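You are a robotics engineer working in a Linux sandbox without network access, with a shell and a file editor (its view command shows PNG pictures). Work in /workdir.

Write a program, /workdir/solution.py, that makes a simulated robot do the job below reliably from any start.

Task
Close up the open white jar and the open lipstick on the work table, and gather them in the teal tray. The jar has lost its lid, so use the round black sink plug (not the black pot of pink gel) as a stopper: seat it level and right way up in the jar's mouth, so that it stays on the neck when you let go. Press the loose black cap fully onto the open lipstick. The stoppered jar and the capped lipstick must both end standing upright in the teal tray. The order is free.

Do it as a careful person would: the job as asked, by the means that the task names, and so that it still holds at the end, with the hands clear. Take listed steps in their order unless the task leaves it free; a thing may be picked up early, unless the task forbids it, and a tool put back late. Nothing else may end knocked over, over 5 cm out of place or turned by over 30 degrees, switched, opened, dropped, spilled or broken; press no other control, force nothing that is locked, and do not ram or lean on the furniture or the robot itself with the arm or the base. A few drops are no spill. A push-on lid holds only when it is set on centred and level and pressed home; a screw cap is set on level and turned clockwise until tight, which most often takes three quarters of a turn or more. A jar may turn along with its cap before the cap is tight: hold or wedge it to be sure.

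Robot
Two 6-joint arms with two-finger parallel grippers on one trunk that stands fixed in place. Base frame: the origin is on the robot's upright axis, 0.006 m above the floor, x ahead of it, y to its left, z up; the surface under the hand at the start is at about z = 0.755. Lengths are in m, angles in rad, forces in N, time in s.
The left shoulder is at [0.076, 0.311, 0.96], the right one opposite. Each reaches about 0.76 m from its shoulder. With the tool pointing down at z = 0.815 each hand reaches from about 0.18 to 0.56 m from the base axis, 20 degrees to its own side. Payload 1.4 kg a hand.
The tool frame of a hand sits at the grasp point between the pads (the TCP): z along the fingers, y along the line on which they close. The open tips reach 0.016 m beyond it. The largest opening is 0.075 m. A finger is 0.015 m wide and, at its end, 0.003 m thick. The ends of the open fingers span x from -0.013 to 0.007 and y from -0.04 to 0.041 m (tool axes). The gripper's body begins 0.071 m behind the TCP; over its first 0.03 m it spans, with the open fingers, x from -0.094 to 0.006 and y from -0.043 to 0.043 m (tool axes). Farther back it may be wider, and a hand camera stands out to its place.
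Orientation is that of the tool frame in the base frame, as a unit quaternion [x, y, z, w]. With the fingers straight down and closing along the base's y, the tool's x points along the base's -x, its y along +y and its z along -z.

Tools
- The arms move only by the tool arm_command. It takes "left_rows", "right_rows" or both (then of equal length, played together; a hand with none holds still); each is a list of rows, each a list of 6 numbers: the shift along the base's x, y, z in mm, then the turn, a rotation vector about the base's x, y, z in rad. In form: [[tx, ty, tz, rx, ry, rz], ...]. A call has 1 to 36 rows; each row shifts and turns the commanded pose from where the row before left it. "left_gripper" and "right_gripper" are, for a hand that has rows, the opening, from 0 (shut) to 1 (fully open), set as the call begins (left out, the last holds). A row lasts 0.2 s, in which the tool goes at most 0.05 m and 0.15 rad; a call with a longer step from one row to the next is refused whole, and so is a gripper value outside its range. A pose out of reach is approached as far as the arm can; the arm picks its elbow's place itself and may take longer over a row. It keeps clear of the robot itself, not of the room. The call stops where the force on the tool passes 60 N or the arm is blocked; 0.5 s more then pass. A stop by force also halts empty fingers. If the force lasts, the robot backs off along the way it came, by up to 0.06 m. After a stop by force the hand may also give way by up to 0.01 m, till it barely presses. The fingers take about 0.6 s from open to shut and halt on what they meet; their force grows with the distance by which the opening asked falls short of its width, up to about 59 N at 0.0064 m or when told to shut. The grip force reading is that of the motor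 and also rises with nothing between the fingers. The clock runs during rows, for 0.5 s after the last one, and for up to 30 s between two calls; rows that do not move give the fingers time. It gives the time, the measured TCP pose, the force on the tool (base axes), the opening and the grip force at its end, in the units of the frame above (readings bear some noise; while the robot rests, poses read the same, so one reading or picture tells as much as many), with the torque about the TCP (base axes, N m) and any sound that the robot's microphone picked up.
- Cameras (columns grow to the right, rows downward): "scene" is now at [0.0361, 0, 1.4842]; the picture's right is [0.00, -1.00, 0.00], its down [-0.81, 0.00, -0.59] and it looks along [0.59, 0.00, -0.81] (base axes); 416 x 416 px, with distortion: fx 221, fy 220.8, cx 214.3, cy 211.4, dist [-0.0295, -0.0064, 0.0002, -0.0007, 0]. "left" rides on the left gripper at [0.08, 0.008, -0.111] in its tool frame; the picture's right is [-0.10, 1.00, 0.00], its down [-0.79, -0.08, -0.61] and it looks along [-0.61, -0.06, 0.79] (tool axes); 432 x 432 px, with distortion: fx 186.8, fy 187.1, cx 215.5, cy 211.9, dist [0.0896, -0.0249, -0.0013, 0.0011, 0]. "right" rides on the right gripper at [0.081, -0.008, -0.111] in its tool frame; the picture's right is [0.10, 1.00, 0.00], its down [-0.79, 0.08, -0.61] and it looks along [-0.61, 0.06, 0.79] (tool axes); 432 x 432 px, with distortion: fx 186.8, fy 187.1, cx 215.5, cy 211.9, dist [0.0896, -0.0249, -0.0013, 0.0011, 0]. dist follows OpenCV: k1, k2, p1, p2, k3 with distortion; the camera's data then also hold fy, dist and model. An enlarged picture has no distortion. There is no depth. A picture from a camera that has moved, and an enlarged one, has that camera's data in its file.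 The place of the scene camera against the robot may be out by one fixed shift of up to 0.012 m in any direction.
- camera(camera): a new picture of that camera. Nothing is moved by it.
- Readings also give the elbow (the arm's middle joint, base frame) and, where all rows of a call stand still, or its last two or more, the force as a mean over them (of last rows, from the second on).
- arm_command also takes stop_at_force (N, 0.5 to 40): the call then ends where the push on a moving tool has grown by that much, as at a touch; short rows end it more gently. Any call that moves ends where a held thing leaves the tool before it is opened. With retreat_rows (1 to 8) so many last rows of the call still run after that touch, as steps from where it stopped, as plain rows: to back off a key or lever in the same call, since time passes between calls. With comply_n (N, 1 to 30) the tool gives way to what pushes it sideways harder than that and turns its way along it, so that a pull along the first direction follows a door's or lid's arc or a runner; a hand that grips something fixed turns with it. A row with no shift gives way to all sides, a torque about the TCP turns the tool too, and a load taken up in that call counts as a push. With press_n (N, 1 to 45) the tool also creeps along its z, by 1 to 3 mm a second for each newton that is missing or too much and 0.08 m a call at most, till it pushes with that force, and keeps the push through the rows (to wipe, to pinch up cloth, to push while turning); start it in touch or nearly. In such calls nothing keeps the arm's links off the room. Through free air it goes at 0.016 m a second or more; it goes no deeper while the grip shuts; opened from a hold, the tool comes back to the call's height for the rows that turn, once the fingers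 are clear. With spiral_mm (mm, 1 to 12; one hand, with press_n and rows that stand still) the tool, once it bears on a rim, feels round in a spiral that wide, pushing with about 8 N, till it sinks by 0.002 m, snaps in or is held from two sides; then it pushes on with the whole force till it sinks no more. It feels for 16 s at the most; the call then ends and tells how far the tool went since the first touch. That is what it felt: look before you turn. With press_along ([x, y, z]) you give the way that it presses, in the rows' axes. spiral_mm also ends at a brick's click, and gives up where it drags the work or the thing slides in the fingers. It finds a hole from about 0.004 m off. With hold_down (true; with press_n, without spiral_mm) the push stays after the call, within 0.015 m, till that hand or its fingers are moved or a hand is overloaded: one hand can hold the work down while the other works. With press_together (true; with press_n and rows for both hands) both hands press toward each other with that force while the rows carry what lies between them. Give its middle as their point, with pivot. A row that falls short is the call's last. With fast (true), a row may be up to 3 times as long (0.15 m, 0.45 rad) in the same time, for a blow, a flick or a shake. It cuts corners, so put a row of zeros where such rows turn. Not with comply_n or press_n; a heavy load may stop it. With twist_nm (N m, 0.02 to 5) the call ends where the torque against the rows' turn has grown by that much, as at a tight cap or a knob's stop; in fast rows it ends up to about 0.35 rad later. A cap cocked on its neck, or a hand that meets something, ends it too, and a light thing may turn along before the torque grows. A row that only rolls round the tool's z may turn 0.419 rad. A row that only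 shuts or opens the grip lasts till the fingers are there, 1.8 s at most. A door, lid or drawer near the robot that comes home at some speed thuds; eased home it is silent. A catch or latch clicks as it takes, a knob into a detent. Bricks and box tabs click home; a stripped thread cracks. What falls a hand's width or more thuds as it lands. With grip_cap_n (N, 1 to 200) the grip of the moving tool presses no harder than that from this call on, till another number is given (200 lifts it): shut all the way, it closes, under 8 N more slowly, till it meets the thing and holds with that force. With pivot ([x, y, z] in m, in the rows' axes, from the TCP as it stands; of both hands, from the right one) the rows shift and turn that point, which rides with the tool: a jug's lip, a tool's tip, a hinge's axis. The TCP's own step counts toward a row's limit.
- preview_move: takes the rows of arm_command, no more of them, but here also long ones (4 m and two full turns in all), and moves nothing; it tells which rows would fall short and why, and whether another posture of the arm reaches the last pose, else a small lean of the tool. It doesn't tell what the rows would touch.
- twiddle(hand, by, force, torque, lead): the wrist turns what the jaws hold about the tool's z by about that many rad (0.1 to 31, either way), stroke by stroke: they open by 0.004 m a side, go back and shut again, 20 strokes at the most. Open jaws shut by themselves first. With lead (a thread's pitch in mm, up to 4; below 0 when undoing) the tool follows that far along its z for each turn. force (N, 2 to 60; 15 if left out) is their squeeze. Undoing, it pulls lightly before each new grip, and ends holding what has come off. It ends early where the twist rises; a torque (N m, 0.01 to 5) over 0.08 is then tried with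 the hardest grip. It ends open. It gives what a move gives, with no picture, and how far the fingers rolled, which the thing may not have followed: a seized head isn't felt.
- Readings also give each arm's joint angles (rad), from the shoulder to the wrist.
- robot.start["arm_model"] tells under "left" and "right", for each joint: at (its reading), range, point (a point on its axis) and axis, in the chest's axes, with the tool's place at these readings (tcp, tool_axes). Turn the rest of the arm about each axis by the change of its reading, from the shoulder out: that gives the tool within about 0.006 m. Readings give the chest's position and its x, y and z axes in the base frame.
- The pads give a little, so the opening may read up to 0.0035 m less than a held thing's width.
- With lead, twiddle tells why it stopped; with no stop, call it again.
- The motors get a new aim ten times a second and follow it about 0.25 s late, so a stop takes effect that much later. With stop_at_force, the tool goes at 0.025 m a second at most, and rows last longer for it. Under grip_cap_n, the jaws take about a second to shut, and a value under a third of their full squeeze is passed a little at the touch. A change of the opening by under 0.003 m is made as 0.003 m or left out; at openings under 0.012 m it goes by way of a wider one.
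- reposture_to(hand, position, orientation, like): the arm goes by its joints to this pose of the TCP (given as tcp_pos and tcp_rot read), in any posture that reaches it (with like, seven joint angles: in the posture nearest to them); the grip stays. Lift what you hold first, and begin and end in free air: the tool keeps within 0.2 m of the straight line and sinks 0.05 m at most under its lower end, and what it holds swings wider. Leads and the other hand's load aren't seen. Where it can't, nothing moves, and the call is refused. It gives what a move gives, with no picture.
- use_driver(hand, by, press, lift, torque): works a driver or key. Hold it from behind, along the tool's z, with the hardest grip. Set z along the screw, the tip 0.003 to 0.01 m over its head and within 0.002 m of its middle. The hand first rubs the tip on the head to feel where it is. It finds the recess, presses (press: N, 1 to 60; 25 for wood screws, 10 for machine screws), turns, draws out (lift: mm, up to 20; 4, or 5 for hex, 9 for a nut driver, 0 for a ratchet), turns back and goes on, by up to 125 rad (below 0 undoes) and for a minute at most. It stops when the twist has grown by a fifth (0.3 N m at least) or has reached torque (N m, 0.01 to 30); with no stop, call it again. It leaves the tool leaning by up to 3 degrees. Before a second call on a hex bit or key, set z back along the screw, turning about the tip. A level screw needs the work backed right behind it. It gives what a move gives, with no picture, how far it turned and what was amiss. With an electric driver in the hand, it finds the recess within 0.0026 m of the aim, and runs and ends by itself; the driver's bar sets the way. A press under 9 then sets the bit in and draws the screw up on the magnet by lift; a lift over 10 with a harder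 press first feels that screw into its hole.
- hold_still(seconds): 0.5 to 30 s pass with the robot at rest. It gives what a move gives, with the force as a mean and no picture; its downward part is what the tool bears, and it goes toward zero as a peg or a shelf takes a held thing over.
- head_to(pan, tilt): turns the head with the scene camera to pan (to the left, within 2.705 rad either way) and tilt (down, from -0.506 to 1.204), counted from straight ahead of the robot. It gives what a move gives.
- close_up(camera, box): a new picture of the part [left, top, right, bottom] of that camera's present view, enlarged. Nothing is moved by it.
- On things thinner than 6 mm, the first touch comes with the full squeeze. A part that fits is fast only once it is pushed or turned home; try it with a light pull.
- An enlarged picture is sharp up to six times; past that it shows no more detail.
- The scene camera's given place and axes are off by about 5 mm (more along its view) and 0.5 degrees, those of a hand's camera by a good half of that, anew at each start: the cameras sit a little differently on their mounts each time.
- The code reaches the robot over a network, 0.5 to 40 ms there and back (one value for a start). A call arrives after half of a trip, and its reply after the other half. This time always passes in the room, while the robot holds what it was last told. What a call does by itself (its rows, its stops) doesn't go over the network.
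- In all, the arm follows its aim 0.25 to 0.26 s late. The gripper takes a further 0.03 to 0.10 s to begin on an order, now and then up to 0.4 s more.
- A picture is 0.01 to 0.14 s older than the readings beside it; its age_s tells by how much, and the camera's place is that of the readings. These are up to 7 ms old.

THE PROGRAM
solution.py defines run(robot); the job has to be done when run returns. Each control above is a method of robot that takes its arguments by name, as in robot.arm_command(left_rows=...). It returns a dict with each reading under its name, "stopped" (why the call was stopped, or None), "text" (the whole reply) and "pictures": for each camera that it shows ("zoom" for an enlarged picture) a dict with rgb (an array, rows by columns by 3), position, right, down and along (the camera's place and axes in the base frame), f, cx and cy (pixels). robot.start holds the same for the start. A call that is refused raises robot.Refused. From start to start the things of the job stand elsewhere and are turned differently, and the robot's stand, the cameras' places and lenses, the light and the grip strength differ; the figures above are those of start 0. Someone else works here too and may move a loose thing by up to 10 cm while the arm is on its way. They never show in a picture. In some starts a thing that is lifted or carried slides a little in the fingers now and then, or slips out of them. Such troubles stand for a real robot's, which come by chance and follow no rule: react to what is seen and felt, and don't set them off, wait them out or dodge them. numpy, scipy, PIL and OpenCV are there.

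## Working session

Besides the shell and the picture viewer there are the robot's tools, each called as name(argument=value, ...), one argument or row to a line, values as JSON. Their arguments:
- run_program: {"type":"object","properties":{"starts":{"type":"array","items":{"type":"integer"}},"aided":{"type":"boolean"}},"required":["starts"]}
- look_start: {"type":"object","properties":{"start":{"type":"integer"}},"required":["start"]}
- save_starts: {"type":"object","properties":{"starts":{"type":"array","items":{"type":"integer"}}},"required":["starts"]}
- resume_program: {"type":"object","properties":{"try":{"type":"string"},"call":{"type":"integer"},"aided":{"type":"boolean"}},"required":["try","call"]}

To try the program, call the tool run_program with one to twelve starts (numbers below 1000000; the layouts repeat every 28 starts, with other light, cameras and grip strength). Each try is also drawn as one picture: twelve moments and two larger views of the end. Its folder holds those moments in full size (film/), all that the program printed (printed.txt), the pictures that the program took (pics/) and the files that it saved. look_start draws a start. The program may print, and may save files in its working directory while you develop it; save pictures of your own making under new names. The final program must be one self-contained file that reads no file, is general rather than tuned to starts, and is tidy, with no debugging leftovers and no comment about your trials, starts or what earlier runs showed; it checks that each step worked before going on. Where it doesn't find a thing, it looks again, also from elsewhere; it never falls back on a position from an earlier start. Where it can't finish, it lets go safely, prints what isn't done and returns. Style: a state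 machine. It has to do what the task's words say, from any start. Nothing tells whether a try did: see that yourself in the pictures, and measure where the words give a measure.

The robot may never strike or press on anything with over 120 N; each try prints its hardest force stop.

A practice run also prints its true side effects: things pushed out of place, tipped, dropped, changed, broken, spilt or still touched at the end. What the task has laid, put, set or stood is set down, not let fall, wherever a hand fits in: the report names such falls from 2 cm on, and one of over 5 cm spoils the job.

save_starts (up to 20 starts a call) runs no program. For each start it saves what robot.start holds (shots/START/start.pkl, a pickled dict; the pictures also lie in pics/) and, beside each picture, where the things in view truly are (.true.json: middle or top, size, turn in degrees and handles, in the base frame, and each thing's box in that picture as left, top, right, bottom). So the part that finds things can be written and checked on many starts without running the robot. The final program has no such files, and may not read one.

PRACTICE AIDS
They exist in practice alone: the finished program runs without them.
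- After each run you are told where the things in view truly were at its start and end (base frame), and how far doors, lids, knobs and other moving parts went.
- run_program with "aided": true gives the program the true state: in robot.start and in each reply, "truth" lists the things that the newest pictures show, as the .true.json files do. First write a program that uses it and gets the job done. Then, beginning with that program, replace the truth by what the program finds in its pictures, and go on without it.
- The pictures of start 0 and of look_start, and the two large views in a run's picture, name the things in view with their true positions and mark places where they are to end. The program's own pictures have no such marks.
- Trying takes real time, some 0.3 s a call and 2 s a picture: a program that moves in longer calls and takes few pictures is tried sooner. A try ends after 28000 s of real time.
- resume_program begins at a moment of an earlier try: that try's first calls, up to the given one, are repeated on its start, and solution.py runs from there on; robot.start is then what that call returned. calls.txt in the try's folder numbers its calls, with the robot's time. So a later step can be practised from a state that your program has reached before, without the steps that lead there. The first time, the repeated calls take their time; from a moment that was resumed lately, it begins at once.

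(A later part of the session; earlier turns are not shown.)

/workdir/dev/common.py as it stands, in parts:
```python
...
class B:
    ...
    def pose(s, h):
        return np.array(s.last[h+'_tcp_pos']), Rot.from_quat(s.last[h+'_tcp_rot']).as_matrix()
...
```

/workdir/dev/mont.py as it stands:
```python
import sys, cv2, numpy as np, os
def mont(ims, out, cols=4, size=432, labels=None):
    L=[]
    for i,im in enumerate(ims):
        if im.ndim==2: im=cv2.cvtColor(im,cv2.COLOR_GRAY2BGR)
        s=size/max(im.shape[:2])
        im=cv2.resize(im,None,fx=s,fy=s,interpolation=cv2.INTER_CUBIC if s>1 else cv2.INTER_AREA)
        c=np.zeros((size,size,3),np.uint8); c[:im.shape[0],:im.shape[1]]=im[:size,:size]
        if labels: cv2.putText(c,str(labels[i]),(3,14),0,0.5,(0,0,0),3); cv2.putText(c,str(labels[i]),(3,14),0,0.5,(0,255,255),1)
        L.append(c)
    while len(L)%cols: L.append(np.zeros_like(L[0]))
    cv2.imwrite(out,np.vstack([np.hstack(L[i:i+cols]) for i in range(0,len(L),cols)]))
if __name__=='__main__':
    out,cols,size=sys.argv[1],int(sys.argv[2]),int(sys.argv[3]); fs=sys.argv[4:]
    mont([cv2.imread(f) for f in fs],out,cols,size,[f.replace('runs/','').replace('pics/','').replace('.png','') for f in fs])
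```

View /workdir/v/a.png

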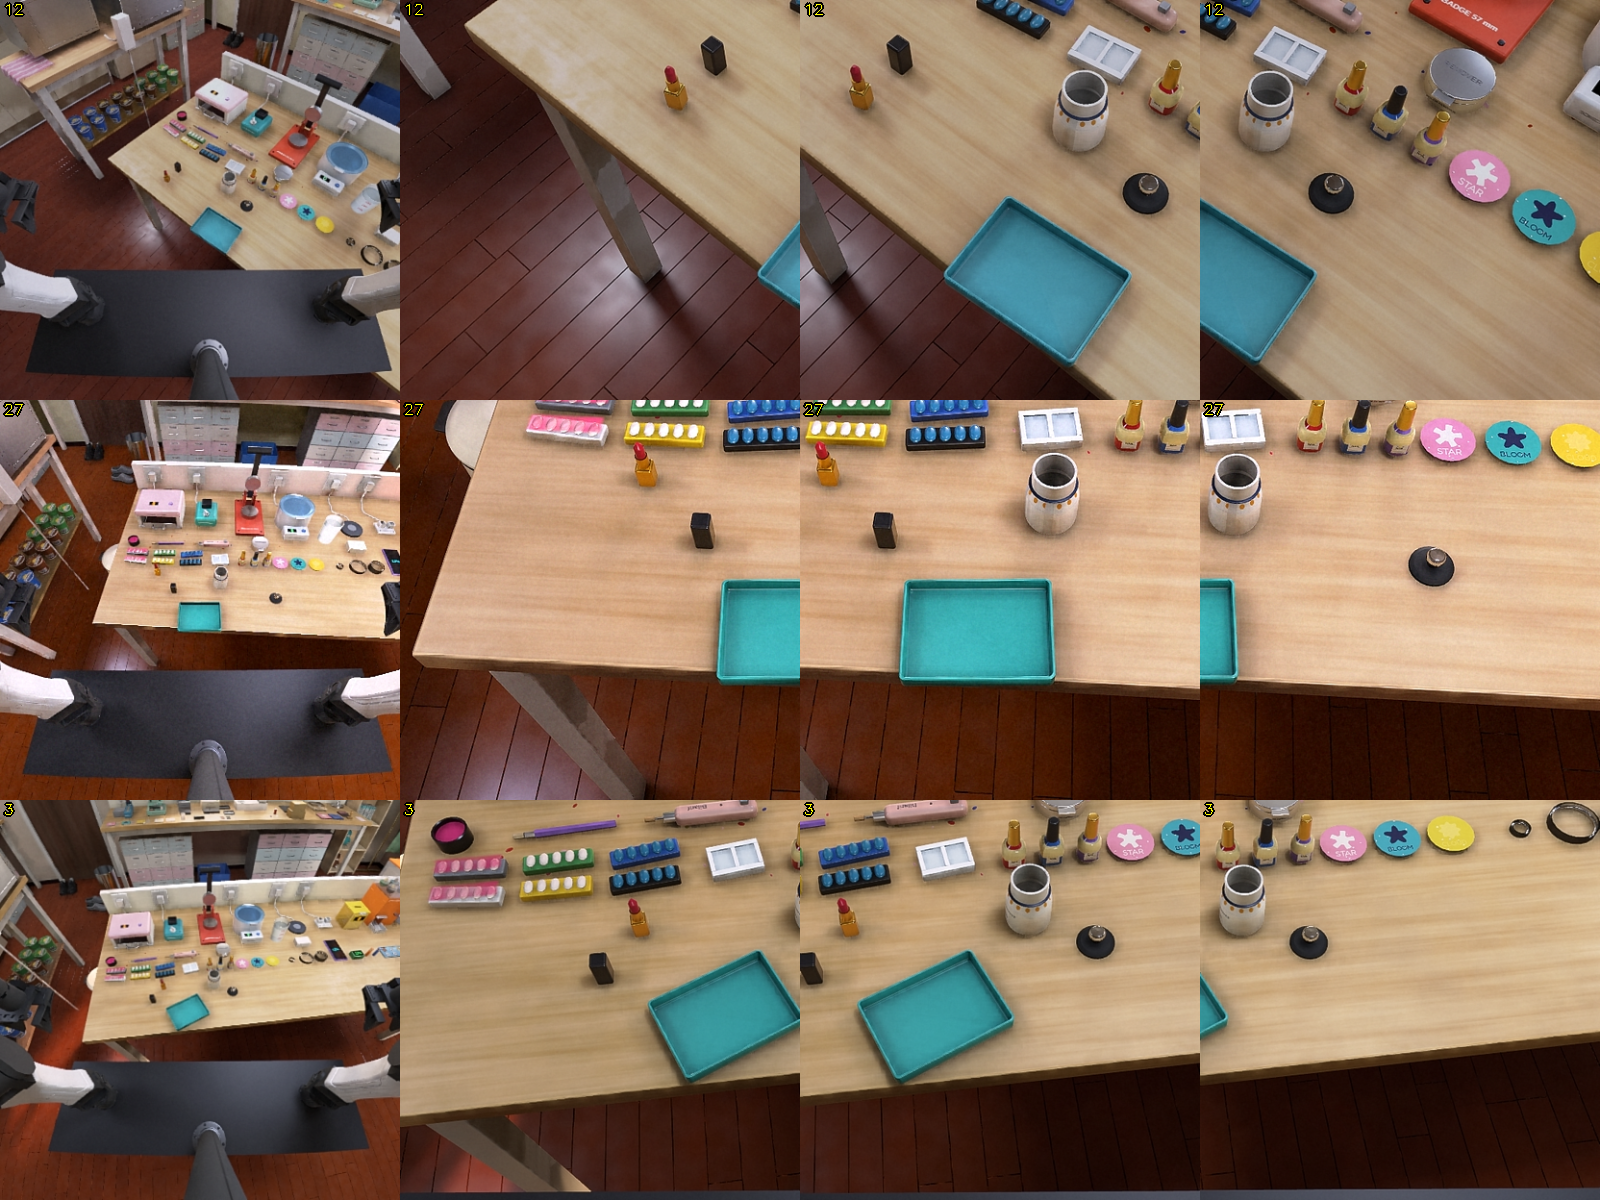

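View /workdir/v/b.png

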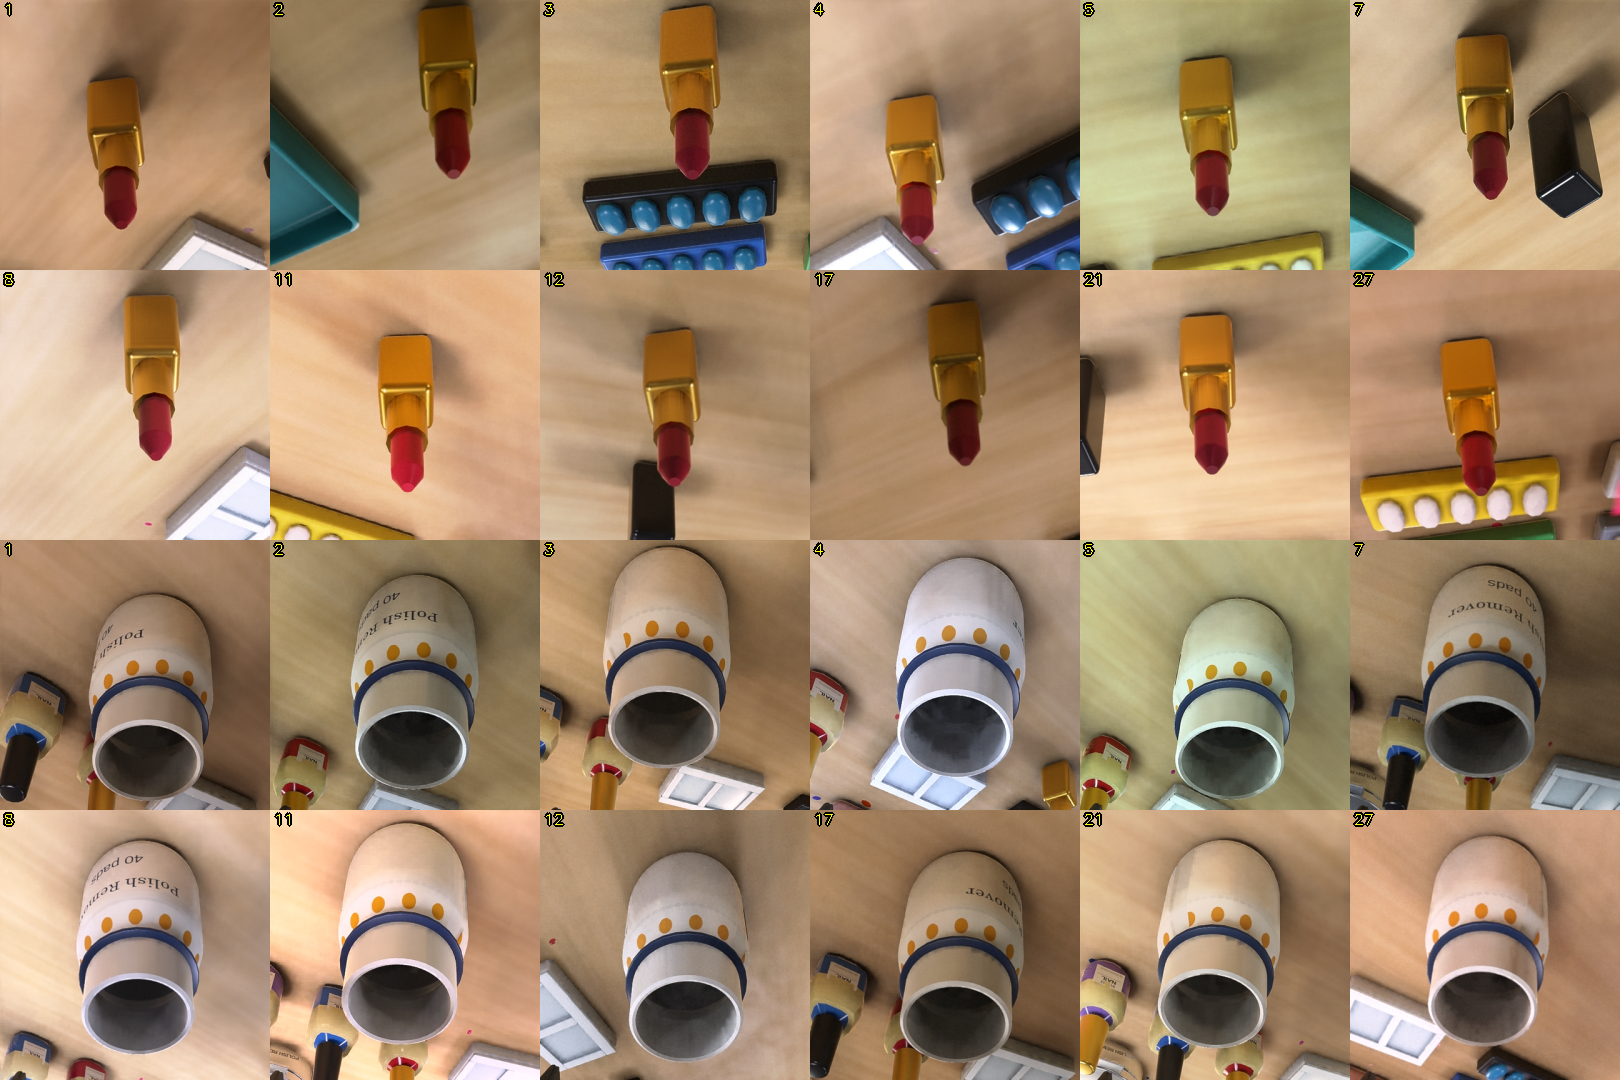

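```bash
cd /workdir && cat > dev/p1_base.py <<'EOF'
"""Cap the lipstick, stopper the white jar with the sink plug, and stand both in the teal tray.

Things are found by sliding colour templates of their shapes over enlarged pictures, and are
measured by fitting the shapes' outlines to the edges there. The arms are soft and their readings
are off, so every fine move is made relative to what the hand's own camera sees. The job itself is
a state machine (class Job) that looks at the table again after every step.
"""
import itertools

import cv2
import numpy as np
from scipy.spatial.transform import Rotation

MM = 0.001
DEG = np.pi / 180
UP = np.array([0.0, 0.0, 1.0])


# ------------------------------------------------------------------------------------ geometry

def turn(vector):
    """Rotation matrix of a rotation vector."""
    return cv2.Rodrigues(np.asarray(vector, float))[0]


def turn_vector(matrix):
    return Rotation.from_matrix(matrix).as_rotvec()


def norm(vector):
    return float(np.linalg.norm(vector))


def wrap(angle, period=2 * np.pi):
    return (angle + period / 2) % period - period / 2


def swing(source, target):
    """The shortest rotation that takes one unit vector to another."""
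    axis = np.cross(source, target)
    return turn(axis / max(norm(axis), 1e-9) * np.arctan2(norm(axis), np.dot(source, target)))


class Pose:
    """A position p and an orientation R."""

    def __init__(self, p=(0, 0, 0), R=None):
        self.p = np.array(p, float)
        self.R = np.eye(3) if R is None else R

    def __matmul__(self, other):
        return Pose(self.p + self.R @ other.p, self.R @ other.R)

    def apply(self, points):
        return np.asarray(points) @ self.R.T + self.p

    def inverse(self):
        return Pose(-self.p @ self.R, self.R.T)

    def shifted(self, shift):
        return Pose(self.p + shift, self.R)

    def raised(self, height):
        return self.shifted(UP * height)

    def at_height(self, z):
        return self.raised(z - self.p[2])

    def stepped(self, step):
        """This pose after a shift (step[:3]) and a turn about its own origin (step[3:])."""
        return Pose(self.p + step[:3], turn(step[3:]) @ self.R)

    def step_to(self, other):
        return np.r_[other.p - self.p, turn_vector(other.R @ self.R.T)]

    def levelled(self):
        return Pose(self.p, swing(self.R[:, 2], UP) @ self.R)

    @property
    def tilt(self):
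        return float(np.arccos(np.clip(self.R[2, 2], -1, 1)))

    @property
    def yaw(self):
        level = self.levelled().R
        return float(np.arctan2(level[1, 0], level[0, 0]))


EOF
cat > dev/p2_shapes.py <<'EOF'
# -------------------------------------------------------------------------------------- shapes

def lathed(*profile):
    """Points of a round solid, from (radius, height) pairs in mm."""
    a = np.linspace(0, 2 * np.pi, 48, endpoint=False)
    return np.vstack([np.c_[r * np.cos(a), r * np.sin(a), np.full_like(a, z)] for r, z in profile]) * MM


def boxed(length, width, corner, *profile):
    """Points of a box with round corners, from (inset, height) pairs in mm."""
    a = np.concatenate([np.linspace(0, np.pi / 2, 7) + k * np.pi / 2 for k in range(4)])
    centres = np.repeat([[1, 1], [-1, 1], [-1, -1], [1, -1]], 7, axis=0) * [length / 2 - corner, width / 2 - corner]
    return np.vstack([np.c_[centres + (corner - inset) * np.c_[np.cos(a), np.sin(a)], np.full_like(a, z)]
                      for inset, z in profile]) * MM


def rounded_block(width, low, high, radius):
    a = np.linspace(0, np.pi / 2, 5)
    insets, rises = radius * (1 - np.sin(a)), radius * (1 - np.cos(a))
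    return boxed(width, width, radius, *zip(insets, low + rises), *zip(insets, high - rises))


class Shape:
    """Convex coloured parts stacked along z, with the origin in the middle of the foot."""

    def __init__(self, name, parts, marks, period=None):
        self.name = name
        self.parts = parts          # (colour, points)
        self.marks = marks          # the colours by which it is found
        self.period = period        # the turn after which it looks the same; None if round
        self.points = np.vstack([points for _, points in parts])
        self.height = self.points[:, 2].max()
        self.radius = np.linalg.norm(self.points[:, :2], axis=1).max()
        self.middle = UP * self.height / 2


CAP = Shape("lipstick cap", [("black", rounded_block(20, 0, 44, 2.0))], ["black"], 90 * DEG)
LIPSTICK = Shape("lipstick", [("gold", rounded_block(19, 0, 30, 2.0)),
                              ("gold", lathed((7, 30), (7, 46))),
                              ("red", lathed((5.7, 46), (5.7, 59.5), (2, 66)))], ["gold", "red"], 90 * DEG)
PLUG = Shape("plug", [("black", lathed((22, 0), (24, 4), (24, 5), (20, 6.5), (6, 8))),
                      ("chrome", lathed((4.8, 8), (4.8, 17))),
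                      ("chrome", lathed((5, 17), (10.2, 20), (10.2, 24), (8, 26), (2, 27)))], ["black"])
JAR = Shape("jar", [("white", lathed((25.5, 0), (28, 4), (28, 48), (26.5, 54), (23, 62))),
                    ("navy", lathed((23.5, 61.5), (25, 62.5), (23.5, 63.5))),
                    ("white", lathed((22.5, 63.5), (22.5, 80))),
                    ("hollow", lathed((20, 80.01)))], ["navy", "hollow"])
TRAY = Shape("tray", [("teal", boxed(150, 110, 6, (0, 0), (0, 20)))], ["teal"], 180 * DEG)


EOF
cat > dev/p3_vision.py <<'EOF'
# -------------------------------------------------------------------------------------- vision

def tones(rgb):
    """Logarithms of brightness, of red over green and of green over blue."""
    log = np.log(np.asarray(rgb, np.float32) + 10)
    return np.stack([log.max(axis=-1), log[..., 0] - log[..., 1], log[..., 1] - log[..., 2]], axis=-1)


def ramp(x, zero, one):
    return np.clip((x - zero) / (one - zero), 0, 1)


# How much a pixel looks like each colour, from its tones relative to those of the table.
COLOURS = {
    "black": lambda v, r, y: ramp(v, -0.55, -0.95) * ramp(r, 0.5, 0.25) * ramp(r, -0.7, -0.5) * ramp(y, 0.6, 0.3),
    "gold": lambda v, r, y: ramp(y, 0.2, 0.55) * ramp(r, 0.7, 0.45) * ramp(r, -0.25, -0.1),
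    "red": lambda v, r, y: ramp(r, 0.4, 0.7) * ramp(y, 0.3, 0.0),
    "navy": lambda v, r, y: ramp(r + y, -0.45, -0.8) * ramp(y - r, 0.3, 0.1) * ramp(v, -0.1, -0.4),
    "teal": lambda v, r, y: ramp(r, -0.35, -0.6) * ramp(y - r, -0.1, 0.1) * ramp(y, 0.2, 0.0),
    "hollow": lambda v, r, y: ramp(v, -0.15, -0.55) * ramp(r + y, 0.1, -0.1) * ramp(r + y, -1.0, -0.75),
}


def table_tone(rgb, expected=None):
    """The tones of the wooden table top in a picture."""
    t = tones(rgb[::4, ::4]).reshape(-1, 3)
    if expected is None:
        wood = (t[:, 1] + t[:, 2] > 0.1) & (t[:, 1] < 0.55) & (t[:, 1] > -0.15) & (t[:, 2] < 0.7)
        wood &= t[:, 0] > np.percentile(t[:, 0], 90) - 0.45
    else:
        wood = (np.abs(t[:, 1:] - expected[1:]).max(axis=1) < 0.15) & (t[:, 0] > expected[0] - 0.9)
    if wood.mean() < 0.04:
        return np.median(t, axis=0) if expected is None else expected
    return np.median(t[wood], axis=0)


def slack(across=0.0, height=0.0, tilt=0.0, yaw=0.0):
    """How far a pose may be off, from mm and degrees."""
    return np.maximum(np.r_[across * MM, across * MM, height * MM, tilt * DEG, tilt * DEG, yaw * DEG], 1e-6)


class Body:
    """A shape at a pose, and how well the pictures bear that out."""

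    def __init__(self, shape, pose, doubt=None):
        self.shape, self.pose = shape, pose
        self.doubt = doubt          # None: only hides other things, and is not fitted
        self.match = 0.0            # agreement of the colours, 0 to 1
        self.support = 0.0          # share of the outline that lies on edges

    @property
    def middle(self):
        return self.pose.apply(self.shape.middle)


class View:
    """An undistorted picture. The camera sits at `mount` on whatever has the pose `pose`."""

    def __init__(self, picture, pose, mount, doubt, table=None):
        self.rgb = np.asarray(picture["rgb"], np.float32)
        self.f, self.centre = picture["f"], np.array([picture["cx"], picture["cy"]])
        self.size = self.rgb.shape[0]
        self.pose, self.mount, self.doubt = pose, mount, doubt
        self.table = table_tone(self.rgb, table)
        self._tones = tones(cv2.GaussianBlur(self.rgb, (0, 0), 0.6)) - self.table
        self._maps = {}

    @property
    def camera(self):
        return self.pose @ self.mount

    def project(self, points):
        local = self.camera.inverse().apply(points)
        return local[..., :2] / np.maximum(local[..., 2:], 0.01) * self.f + self.centre

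    def ray(self, pixel):
        return self.camera.R @ np.r_[(pixel - self.centre) / self.f, 1]

    def on_level(self, pixel, z):
        ray, origin = self.ray(pixel), self.camera.p
        return origin + ray * (z - origin[2]) / min(ray[2], -0.05)

    def scale(self, point):
        """Pixels per metre at a point."""
        return self.f / max(self.camera.inverse().apply(point)[2], 0.01)

    def colour(self, name):
        if name not in self._maps:
            self._maps[name] = COLOURS[name](*np.moveaxis(self._tones, -1, 0)).astype(np.float32)
        return self._maps[name]


def layers(view, bodies):
    """(body, colour, outline in space, outline in the picture) of all parts, back to front."""
    result = []
    for body in bodies:
        eye = body.pose.inverse().apply(view.camera.p)[2]
        for colour, points in sorted(body.shape.parts, key=lambda part: -abs(part[1][:, 2].mean() - eye)):
            points = body.pose.apply(points)
            pixels = view.project(points)
            hull = cv2.convexHull(pixels.astype(np.float32), returnPoints=False)[:, 0]
            result.append((body, colour, points[hull], pixels[hull]))
    return result


def paint(parts, size, origin=0, zoom=1.0):
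    """A picture of which part is in front at each pixel; len(parts) where there is none."""
    image = np.full((size[1], size[0]), len(parts), np.uint8)
    for index, (_, _, _, pixels) in enumerate(parts):
        cv2.fillConvexPoly(image, np.round(((pixels + 0.5) * zoom - 0.5 - origin) * 16).astype(np.int32), index, shift=4)
    return image


def slide(view, body, reach, scene=None):
    """Slide a body's colour template up to `reach` pixels; return the best match and its shift."""
    parts = layers(view, scene or [body])
    own = np.vstack([pixels for owner, _, _, pixels in parts if owner is body])
    zoom = 1 / max(1, round(view.scale(body.middle) * MM))
    band = max(2, round(3 * MM * view.scale(body.middle) * zoom))
    low = np.floor(own.min(axis=0) * zoom).astype(int) - band - 1
    size = np.ceil(own.max(axis=0) * zoom).astype(int) + band + 2 - low
    reach = int(reach * zoom) + 1
    if size.max() > 3 * view.size:
        return 0.0, np.zeros(2)
    labels = paint(parts, size, low, zoom)
    first = [owner for owner, *_ in parts].index(body)
    window = np.float32([[1, 0, reach - low[0]], [0, 1, reach - low[1]]])
    disc = cv2.getStructuringElement(cv2.MORPH_ELLIPSE, (2 * band + 1, 2 * band + 1))
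    score = 1.0
    for mark in body.shape.marks:
        inside = np.float32([owner is body and colour == mark for owner, colour, *_ in parts] + [0])[labels]
        telling = np.float32([colour not in (mark, "chrome") and (owner is body or index < first)
                              for index, (owner, colour, *_) in enumerate(parts)] + [1])[labels]
        around = cv2.dilate(inside, disc) * telling
        if inside.sum() < 8 or around.sum() < 8:
            continue
        seen = cv2.resize(view.colour(mark), None, fx=zoom, fy=zoom, interpolation=cv2.INTER_AREA)
        seen = cv2.warpAffine(seen, window, tuple(int(n) for n in size + 2 * reach), flags=cv2.INTER_NEAREST,
                              borderValue=0.4)
        contrast = cv2.matchTemplate(seen, inside / inside.sum() - around / around.sum(), cv2.TM_CCORR)
        score = score * np.maximum(contrast, 1e-4) ** (1 / len(body.shape.marks))
    if np.isscalar(score):
        return 0.0, np.zeros(2)
    _, best, _, place = cv2.minMaxLoc(score)
    return best, (np.array(place) - reach) / zoom


class Edges:
    """Points on a body's visible outline in one view, and the edges that lie across each."""

    STEP = 0.5      # pixels between samples across the outline
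    KEEP = 4        # edges kept for each point

    def __init__(self, view, body, parts, labels, reach):
        self.view, self.body = view, body
        colours = np.array([colour for _, colour, *_ in parts] + ["none"])
        spacing = np.clip(view.scale(body.middle) * 0.8 * MM, 1.5, 5.0)
        rows = [self._trace(index, part, colours, labels, spacing, reach)
                for index, part in enumerate(parts) if part[0] is body]
        points, self.pixels, self.normals, self.offsets, self.strengths = (np.concatenate(x) for x in zip(*rows))
        self.local = body.pose.inverse().apply(points)

    def _trace(self, index, part, colours, labels, spacing, reach):
        _, colour, corners, outline = part
        sides = np.roll(outline, -1, axis=0) - outline
        lengths = np.linalg.norm(sides, axis=1) + 1e-9
        ends = np.cumsum(lengths)
        at = np.arange(spacing / 2, ends[-1], spacing)
        side = np.searchsorted(ends, at)
        share = 1 - (ends[side] - at) / lengths[side]
        points = corners[side] + (np.roll(corners, -1, axis=0) - corners)[side] * share[:, None]
        normals = sides[side, ::-1] * [1, -1] / lengths[side, None]
        pixels = self.view.project(points)

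        def label(distance):
            x, y = np.clip(np.round(pixels + normals * distance).astype(int), 0, self.view.size - 1).T
            return labels[y, x]

        outer = label(2.0)
        keep = (label(-1.0) == index) & (colours[outer] != colour) & ((outer < index) | (colours[outer] == "none"))
        keep &= ((pixels > 3) & (pixels < self.view.size - 4)).all(axis=1)
        return (points[keep], pixels[keep], normals[keep], *self._search(colour, pixels[keep], normals[keep], reach))

    def _search(self, colour, pixels, normals, reach):
        if not len(pixels):
            return np.zeros((2, 0, self.KEEP))
        along = np.arange(-reach - 3, reach + 3.01, self.STEP)
        line = pixels[:, None] + normals[:, None] * along[None, :, None]
        beside = (normals[:, ::-1] * [1, -1])[:, None]
        profile = np.mean([cv2.remap(self.view.rgb, (line + beside * k).astype(np.float32), None, cv2.INTER_LINEAR,
                                     borderMode=cv2.BORDER_REPLICATE) for k in (-1, 0, 1)], axis=0)
        profile = cv2.GaussianBlur(profile, (5, 1), 0.9)
        change = np.linalg.norm(np.gradient(profile, self.STEP, axis=1), axis=2)
        before, here, after = change[:, 3:-5], change[:, 4:-4], change[:, 5:-3]
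        strength = ramp(here / (profile[:, 4:-4].max(axis=2) + 20), 0.02, 0.2) * ((here >= before) & (here > after))
        if colour in COLOURS:
            like = COLOURS[colour](*np.moveaxis(tones(profile) - self.view.table, -1, 0))
            fall = np.clip(like[:, :-8] - like[:, 8:], 0, 1)
            if colour in ("black", "navy", "hollow"):
                light = np.log(profile.sum(axis=2) + 30)
                strength *= ramp(light[:, 8:] - light[:, :-8], -0.05, 0.1)
            strength *= 0.15 + 0.85 * fall
        offset = along[4:-4] + self.STEP * np.clip((before - after) / (2 * np.minimum(before - 2 * here + after, -1e-6)),
                                                   -0.5, 0.5)
        best = np.argsort(-strength, axis=1)[:, :self.KEEP]
        return np.take_along_axis(offset, best, 1), np.take_along_axis(strength, best, 1)

    def misses(self, width):
        """For each point: pixels to its likeliest edge, and how far that edge is trusted."""
        moved = ((self.view.project(self.body.pose.apply(self.local)) - self.pixels) * self.normals).sum(axis=1)
        gaps = self.offsets - moved[:, None]
        likelihood = self.strengths * np.exp(-0.5 * (gaps / width) ** 2)
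        rows, best = np.arange(len(gaps)), likelihood.argmax(axis=1)
        return gaps[rows, best], likelihood[rows, best] / (likelihood[rows, best] + 0.15)

    def slopes(self):
        """How each point moves across the outline with a step of the body, and with one of the view."""
        camera, points = self.view.camera, self.body.pose.apply(self.local)
        local = camera.inverse().apply(points)
        depth = local[:, 2:]
        pull = np.c_[self.normals, -(self.normals * local[:, :2]).sum(axis=1, keepdims=True) / depth]
        pull = pull * self.view.f / depth @ camera.R.T
        return (np.c_[pull, np.cross(points - self.body.pose.p, pull)],
                -np.c_[pull, np.cross(points - self.view.pose.p, pull)])

    @property
    def support(self):
        gaps, trust = self.misses(1.5)
        limit = max(1.0, 0.3 * MM * self.view.scale(self.body.middle))
        return float(np.mean((np.abs(gaps) < limit) & (trust > 0.15))) if len(gaps) >= 12 else 0.0


def fit(views, bodies, reach=2.5 * MM):
    """Adjust bodies (listed back to front) and views, each within its doubt, until outlines lie on edges.

    Returns the final Edges by (view, body)."""
    fitted = [body for body in bodies if body.doubt is not None]
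    nodes = fitted + views
    priors = [node.pose for node in nodes]
    stiffness = np.concatenate([node.doubt for node in nodes]) ** -2.0
    slot = {node: np.arange(6 * i, 6 * i + 6) for i, node in enumerate(nodes)}
    for share in (1.0, 0.6, 0.3, 0.12, 0.05):
        traced, widths = {}, {}
        for view in views:
            parts = layers(view, bodies)
            labels = paint(parts, (view.size, view.size))
            for body in fitted:
                widths[view, body] = max(0.7, 0.7 * share * reach * view.scale(body.middle))
                traced[view, body] = Edges(view, body, parts, labels, int(2.5 * widths[view, body]) + 2)
        for _ in range(4):
            normal = np.diag(stiffness)
            pull = stiffness * np.concatenate([node.pose.step_to(prior) for node, prior in zip(nodes, priors)])
            for (view, body), edges in traced.items():
                gaps, trust = edges.misses(widths[view, body])
                slopes, slots = np.hstack(edges.slopes()), np.r_[slot[body], slot[view]]
                weighted = slopes.T * trust / (1.5 * widths[view, body]) ** 2
                normal[np.ix_(slots, slots)] += weighted @ slopes
                pull[slots] += weighted @ gaps
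            step = np.linalg.solve(normal, pull)
            for node in nodes:
                node.pose = node.pose.stepped(step[slot[node]])
    for body in fitted:
        body.support = traced[views[0], body].support
        body.match = slide(views[0], body, 0, bodies)[0]
    return traced


EOF
cat > dev/ds.py <<'EOF'
import sys,glob,pickle,time
sys.path.insert(0,'/workdir/dev')
from mont import mont
for f in sorted(glob.glob('/workdir/dev/p[0-9]_*.py')): exec(compile(open(f).read(),f,'exec'))
np.set_printoptions(precision=2,suppress=True,linewidth=200)
SH={'lipstick':LIPSTICK,'lipstick cap':CAP,'plug':PLUG,'nail remover jar':JAR,'sorting tray':TRAY}
def campose(p): return Pose(p['position'],Rotation.from_matrix(np.c_[p['right'],p['down'],p['along']]).as_matrix())
def tpose(t): return Pose([*t['centre'][:2],t['foot_top_z'][0]],turn(UP*t['yaw']*DEG))
def overlay(view,traced,crop=True,k=2):
    im=cv2.resize(view.rgb.astype(np.uint8)[...,::-1].copy(),None,fx=k,fy=k,interpolation=cv2.INTER_CUBIC); P=[]
    for (v,b),e in traced.items():
        if v is not view or not len(e.local): continue
        g,t=e.misses(1.5); px=(view.project(b.pose.apply(e.local))+0.5)*k-0.5; P.append(px)
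        for p,gg,tt in zip(px,g,t): cv2.circle(im,tuple(np.round(p*8).astype(int)),8,(0,255,0) if abs(gg)<1 and tt>.15 else (255,0,255),-1,cv2.LINE_AA,3)
    if crop and P:
        P=np.vstack(P); c=(P.min(0)+P.max(0))/2; h=np.ptp(P,axis=0).max()/2+15
        im=cv2.getRectSubPix(im,(int(2*h),int(2*h)),tuple(np.round(c)))
    return im
STARTS=(1,2,3,4,5,7,8,11,12,17,21,27)
def load(s): return pickle.load(open(f'/workdir/runs/009_start{s}/log.pkl','rb'))
def handfit(s,n,shape=None):
    T,L=load(s); tab=table_tone([r for t,r in L if t=='survey'][1]['pictures']['zoom']['rgb'])
    r=[r for t,r in L if t=='hand '+n]
    if not r: return None
    r=r[0]; h=r['hand']; pic=r['pictures']['zoom']; tcp=Pose(r['state'][h+'_tcp_pos'],Rotation.from_quat(r['state'][h+'_tcp_rot']).as_matrix())
    v=View(pic,tcp,tcp.inverse()@campose(pic),slack(0,0,4,0),tab)
    b=Body(shape or SH[n],tpose(T[n]),slack(10,10,0,10))
    m,sh=slide(v,b,150); z=v.camera.inverse().apply(b.middle)[2]
    b.pose=b.pose.shifted(v.camera.p+v.ray(v.project(b.middle)+sh)*z-b.middle)
    tr=fit([v],[b]); return v,b,tr,tcp,T[n],m
EOF
cat > /tmp/a.py <<'EOF'
import sys; sys.path.insert(0,'dev')
from ds import *
ims=[];lab=[]
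for s in STARTS[:8]:
    for n in SH:
        t0=time.time(); o=handfit(s,n)
        if not o: continue
        v,b,tr,tcp,t,m=o
        print(s,n[-8:].ljust(8),'m %.2f %.2f sup %.2f'%(m,b.match,b.support),'dp',(b.pose.p-tpose(t).p)*1000,'yaw %.1f'%(wrap(b.pose.yaw-t['yaw']*DEG)/DEG),'tilt',tcp.step_to(v.pose)[3:5]/DEG,'%.2fs'%(time.time()-t0))
        if s in (2,4): ims.append(overlay(v,tr)); lab.append(s)
mont(ims,'v/a.png',5,330,lab)
EOF
python3 /tmp/a.py
```

```text
1 lipstick m 0.72 0.82 sup 0.89 dp [  2.26 -10.78  -2.94] yaw 0.5 tilt [ 1.84 -0.65] 0.06s
1 tick cap m 0.85 0.88 sup 0.93 dp [ 4.21 -3.32 -3.02] yaw 0.2 tilt [ 2.3  -0.64] 0.04s
1 plug     m 0.06 0.07 sup 0.00 dp [15.75 -5.37 20.48] yaw 0.0 tilt [0. 0.] 0.03s
1 over jar m 0.75 0.73 sup 0.53 dp [-4.65  3.37 10.04] yaw 16.3 tilt [-4.07  4.89] 0.06s
1 ing tray m 0.83 0.93 sup 0.90 dp [  1.01 -10.94   0.51] yaw -0.1 tilt [ 1.41 -2.29] 0.05s
2 lipstick m 0.72 0.73 sup 0.85 dp [  9.88   9.79 -12.02] yaw -0.4 tilt [-3.39 -4.67] 0.05s
2 tick cap m 0.81 0.81 sup 0.98 dp [  1.45  10.41 -12.15] yaw 0.0 tilt [-2.92 -1.51] 0.03s
2 plug     m 0.89 0.89 sup 0.85 dp [-4.   -0.71  4.27] yaw -3.3 tilt [-2.13  2.77] 0.04s
2 over jar m 0.72 0.71 sup 0.66 dp [-7.47 -0.78 10.04] yaw 10.9 tilt [-2.76  3.82] 0.06s
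2 ing tray m 0.56 0.53 sup 0.76 dp [ 12.83  -7.89 -12.92] yaw 0.3 tilt [-9.32 -3.07] 0.05s
3 lipstick m 0.82 0.83 sup 0.90 dp [  2.2    3.55 -10.43] yaw 2.6 tilt [-0.8  -5.19] 0.04s
3 tick cap m 0.79 0.87 sup 0.93 dp [-0.68  3.85 -9.67] yaw 2.3 tilt [-0.79 -5.19] 0.03s
3 plug     m 0.89 0.93 sup 0.82 dp [-1.51 -4.11 -3.46] yaw 1.3 tilt [ 0.74 -0.02] 0.04s
3 over jar m 0.73 0.78 sup 0.65 dp [-3.61 -6.93  1.96] yaw 7.9 tilt [-0.15  1.11] 0.06s
3 ing tray m 0.59 0.59 sup 0.69 dp [ 1.5  -2.37 -9.28] yaw 2.3 tilt [-3.75 -2.17] 0.05s
4 lipstick m 0.71 0.82 sup 0.77 dp [  5.88 -14.47   1.23] yaw 0.8 tilt [2.52 1.75] 0.04s
4 tick cap m 0.84 0.88 sup 0.85 dp [  5.96 -10.66   1.63] yaw -0.2 tilt [1.98 0.73] 0.04s
4 plug     m 0.87 0.92 sup 0.82 dp [-6.44  0.43  2.22] yaw 4.2 tilt [-2.47  1.38] 0.04s
4 over jar m 0.67 0.68 sup 0.63 dp [-9.93 -2.99  6.66] yaw 0.8 tilt [-3.7   1.88] 0.07s
4 ing tray m 0.59 0.40 sup 0.24 dp [ -5.8  -24.15  29.17] yaw 0.9 tilt [ 4.27 -5.29] 0.06s
5 lipstick m 0.75 0.82 sup 0.86 dp [ 6.11 -3.74 -3.83] yaw 0.7 tilt [ 0.47 -0.56] 0.04s
5 tick cap m 0.86 0.88 sup 0.94 dp [ 4.36 -4.06 -3.15] yaw -0.7 tilt [ 1.03 -0.63] 0.03s
5 plug     m 0.87 0.88 sup 0.82 dp [ 3.61 -0.07  2.64] yaw 2.8 tilt [-2.66  4.55] 0.04s
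5 over jar m 0.68 0.68 sup 0.64 dp [-4.63  3.5   7.96] yaw 5.7 tilt [-5.54  5.16] 0.06s
5 ing tray m 0.80 0.87 sup 0.82 dp [ 3.78 -9.05  1.3 ] yaw -0.3 tilt [ 0.42 -2.29] 0.05s
7 lipstick m 0.78 0.80 sup 0.91 dp [ 2.73 -0.91 -4.18] yaw -1.9 tilt [-0.95 -1.87] 0.05s
7 tick cap m 0.56 0.56 sup 0.73 dp [-0.12  2.46 -4.58] yaw -1.6 tilt [-0.52 -0.73] 0.04s
7 plug     m 0.77 0.76 sup 0.85 dp [-0.4  -3.06 -2.51] yaw 1.9 tilt [-1.23  1.27] 0.04s
7 over jar m 0.77 0.75 sup 0.55 dp [-2.84 -3.91  2.33] yaw 3.9 tilt [-1.96  1.82] 0.06s
7 ing tray m 0.65 0.72 sup 0.97 dp [ 1.01  0.37 -4.3 ] yaw -2.3 tilt [-1.22 -0.72] 0.05s
8 lipstick m 0.77 0.81 sup 0.85 dp [ 7.39 -3.11 -9.61] yaw -4.9 tilt [-4.1  -1.49] 0.04s
8 tick cap m 0.83 0.90 sup 0.93 dp [ 11.66   1.31 -11.67] yaw -5.0 tilt [-4.46 -6.43] 0.04s
8 plug     m 0.93 0.93 sup 0.79 dp [-3.08  2.02  3.63] yaw 5.9 tilt [-1.58  2.6 ] 0.04s
8 over jar m 0.65 0.68 sup 0.56 dp [-6.54 -1.81  7.91] yaw 4.0 tilt [-1.28  3.02] 0.06s
8 ing tray m 0.47 0.58 sup 0.49 dp [47.58 -2.04 32.6 ] yaw -3.5 tilt [ -0.54 -24.79] 0.05s
11 lipstick m 0.77 0.82 sup 0.90 dp [ 5.99  1.21 -0.24] yaw -3.8 tilt [-1.12 -0.13] 0.04s
11 tick cap m 0.83 0.90 sup 0.93 dp [ 9.65 -2.4   0.78] yaw -3.9 tilt [-1.35 -1.67] 0.04s
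11 plug     m 0.79 0.90 sup 0.82 dp [-5.09 -3.55  2.72] yaw 2.1 tilt [-1.11  2.26] 0.04s
11 over jar m 0.58 0.76 sup 0.64 dp [-9.56 -6.5   7.61] yaw 7.1 tilt [-1.55  2.41] 0.06s
11 ing tray m 0.73 0.89 sup 0.69 dp [ 14.38 -11.97   6.7 ] yaw -3.0 tilt [-0.73 -2.13] 0.05s
```

View /workdir/v/a.png

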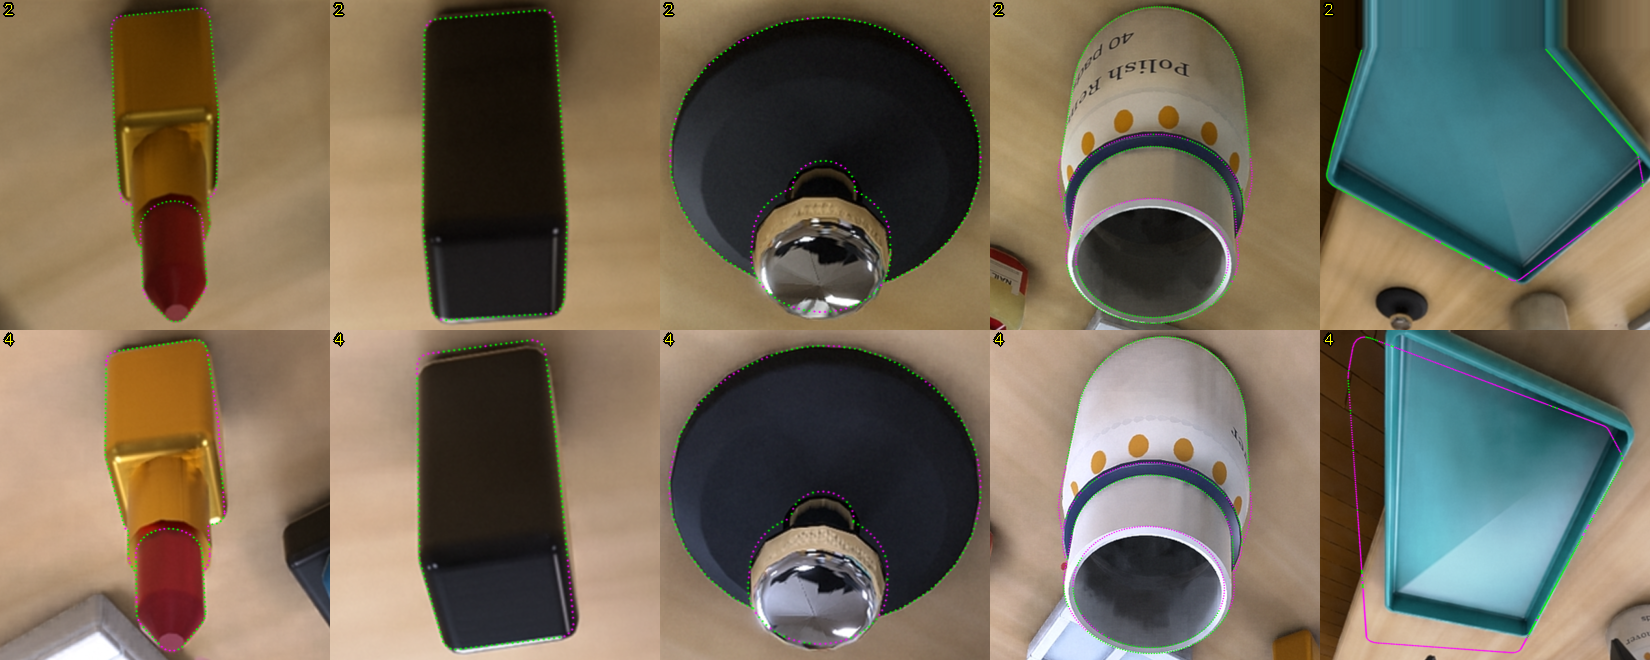

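```bash
cd /workdir && cat > /tmp/a.py <<'EOF'
import sys; sys.path.insert(0,'dev')
from ds import *
ims=[];lab=[]
for n in ('lipstick cap','lipstick'):
  for s in (1,4,5,8,11,21):
        v,b,tr,tcp,t,m=handfit(s,n)
        P=v.project(b.pose.apply(b.shape.points)); c=(P.min(0)+P.max(0))/2
        im=cv2.getRectSubPix(v.rgb.astype(np.uint8)[...,::-1].copy(),(130,290),tuple(np.round(c)+.5))
        ims.append(cv2.resize((255*(im/255.)**0.7).astype(np.uint8),None,fx=2,fy=2,interpolation=cv2.INTER_CUBIC))
cv2.imwrite('v/a.png',np.vstack([np.hstack(ims[:6]),np.hstack(ims[6:])]))
EOF
python3 /tmp/a.py
```

```text
(no output)
```

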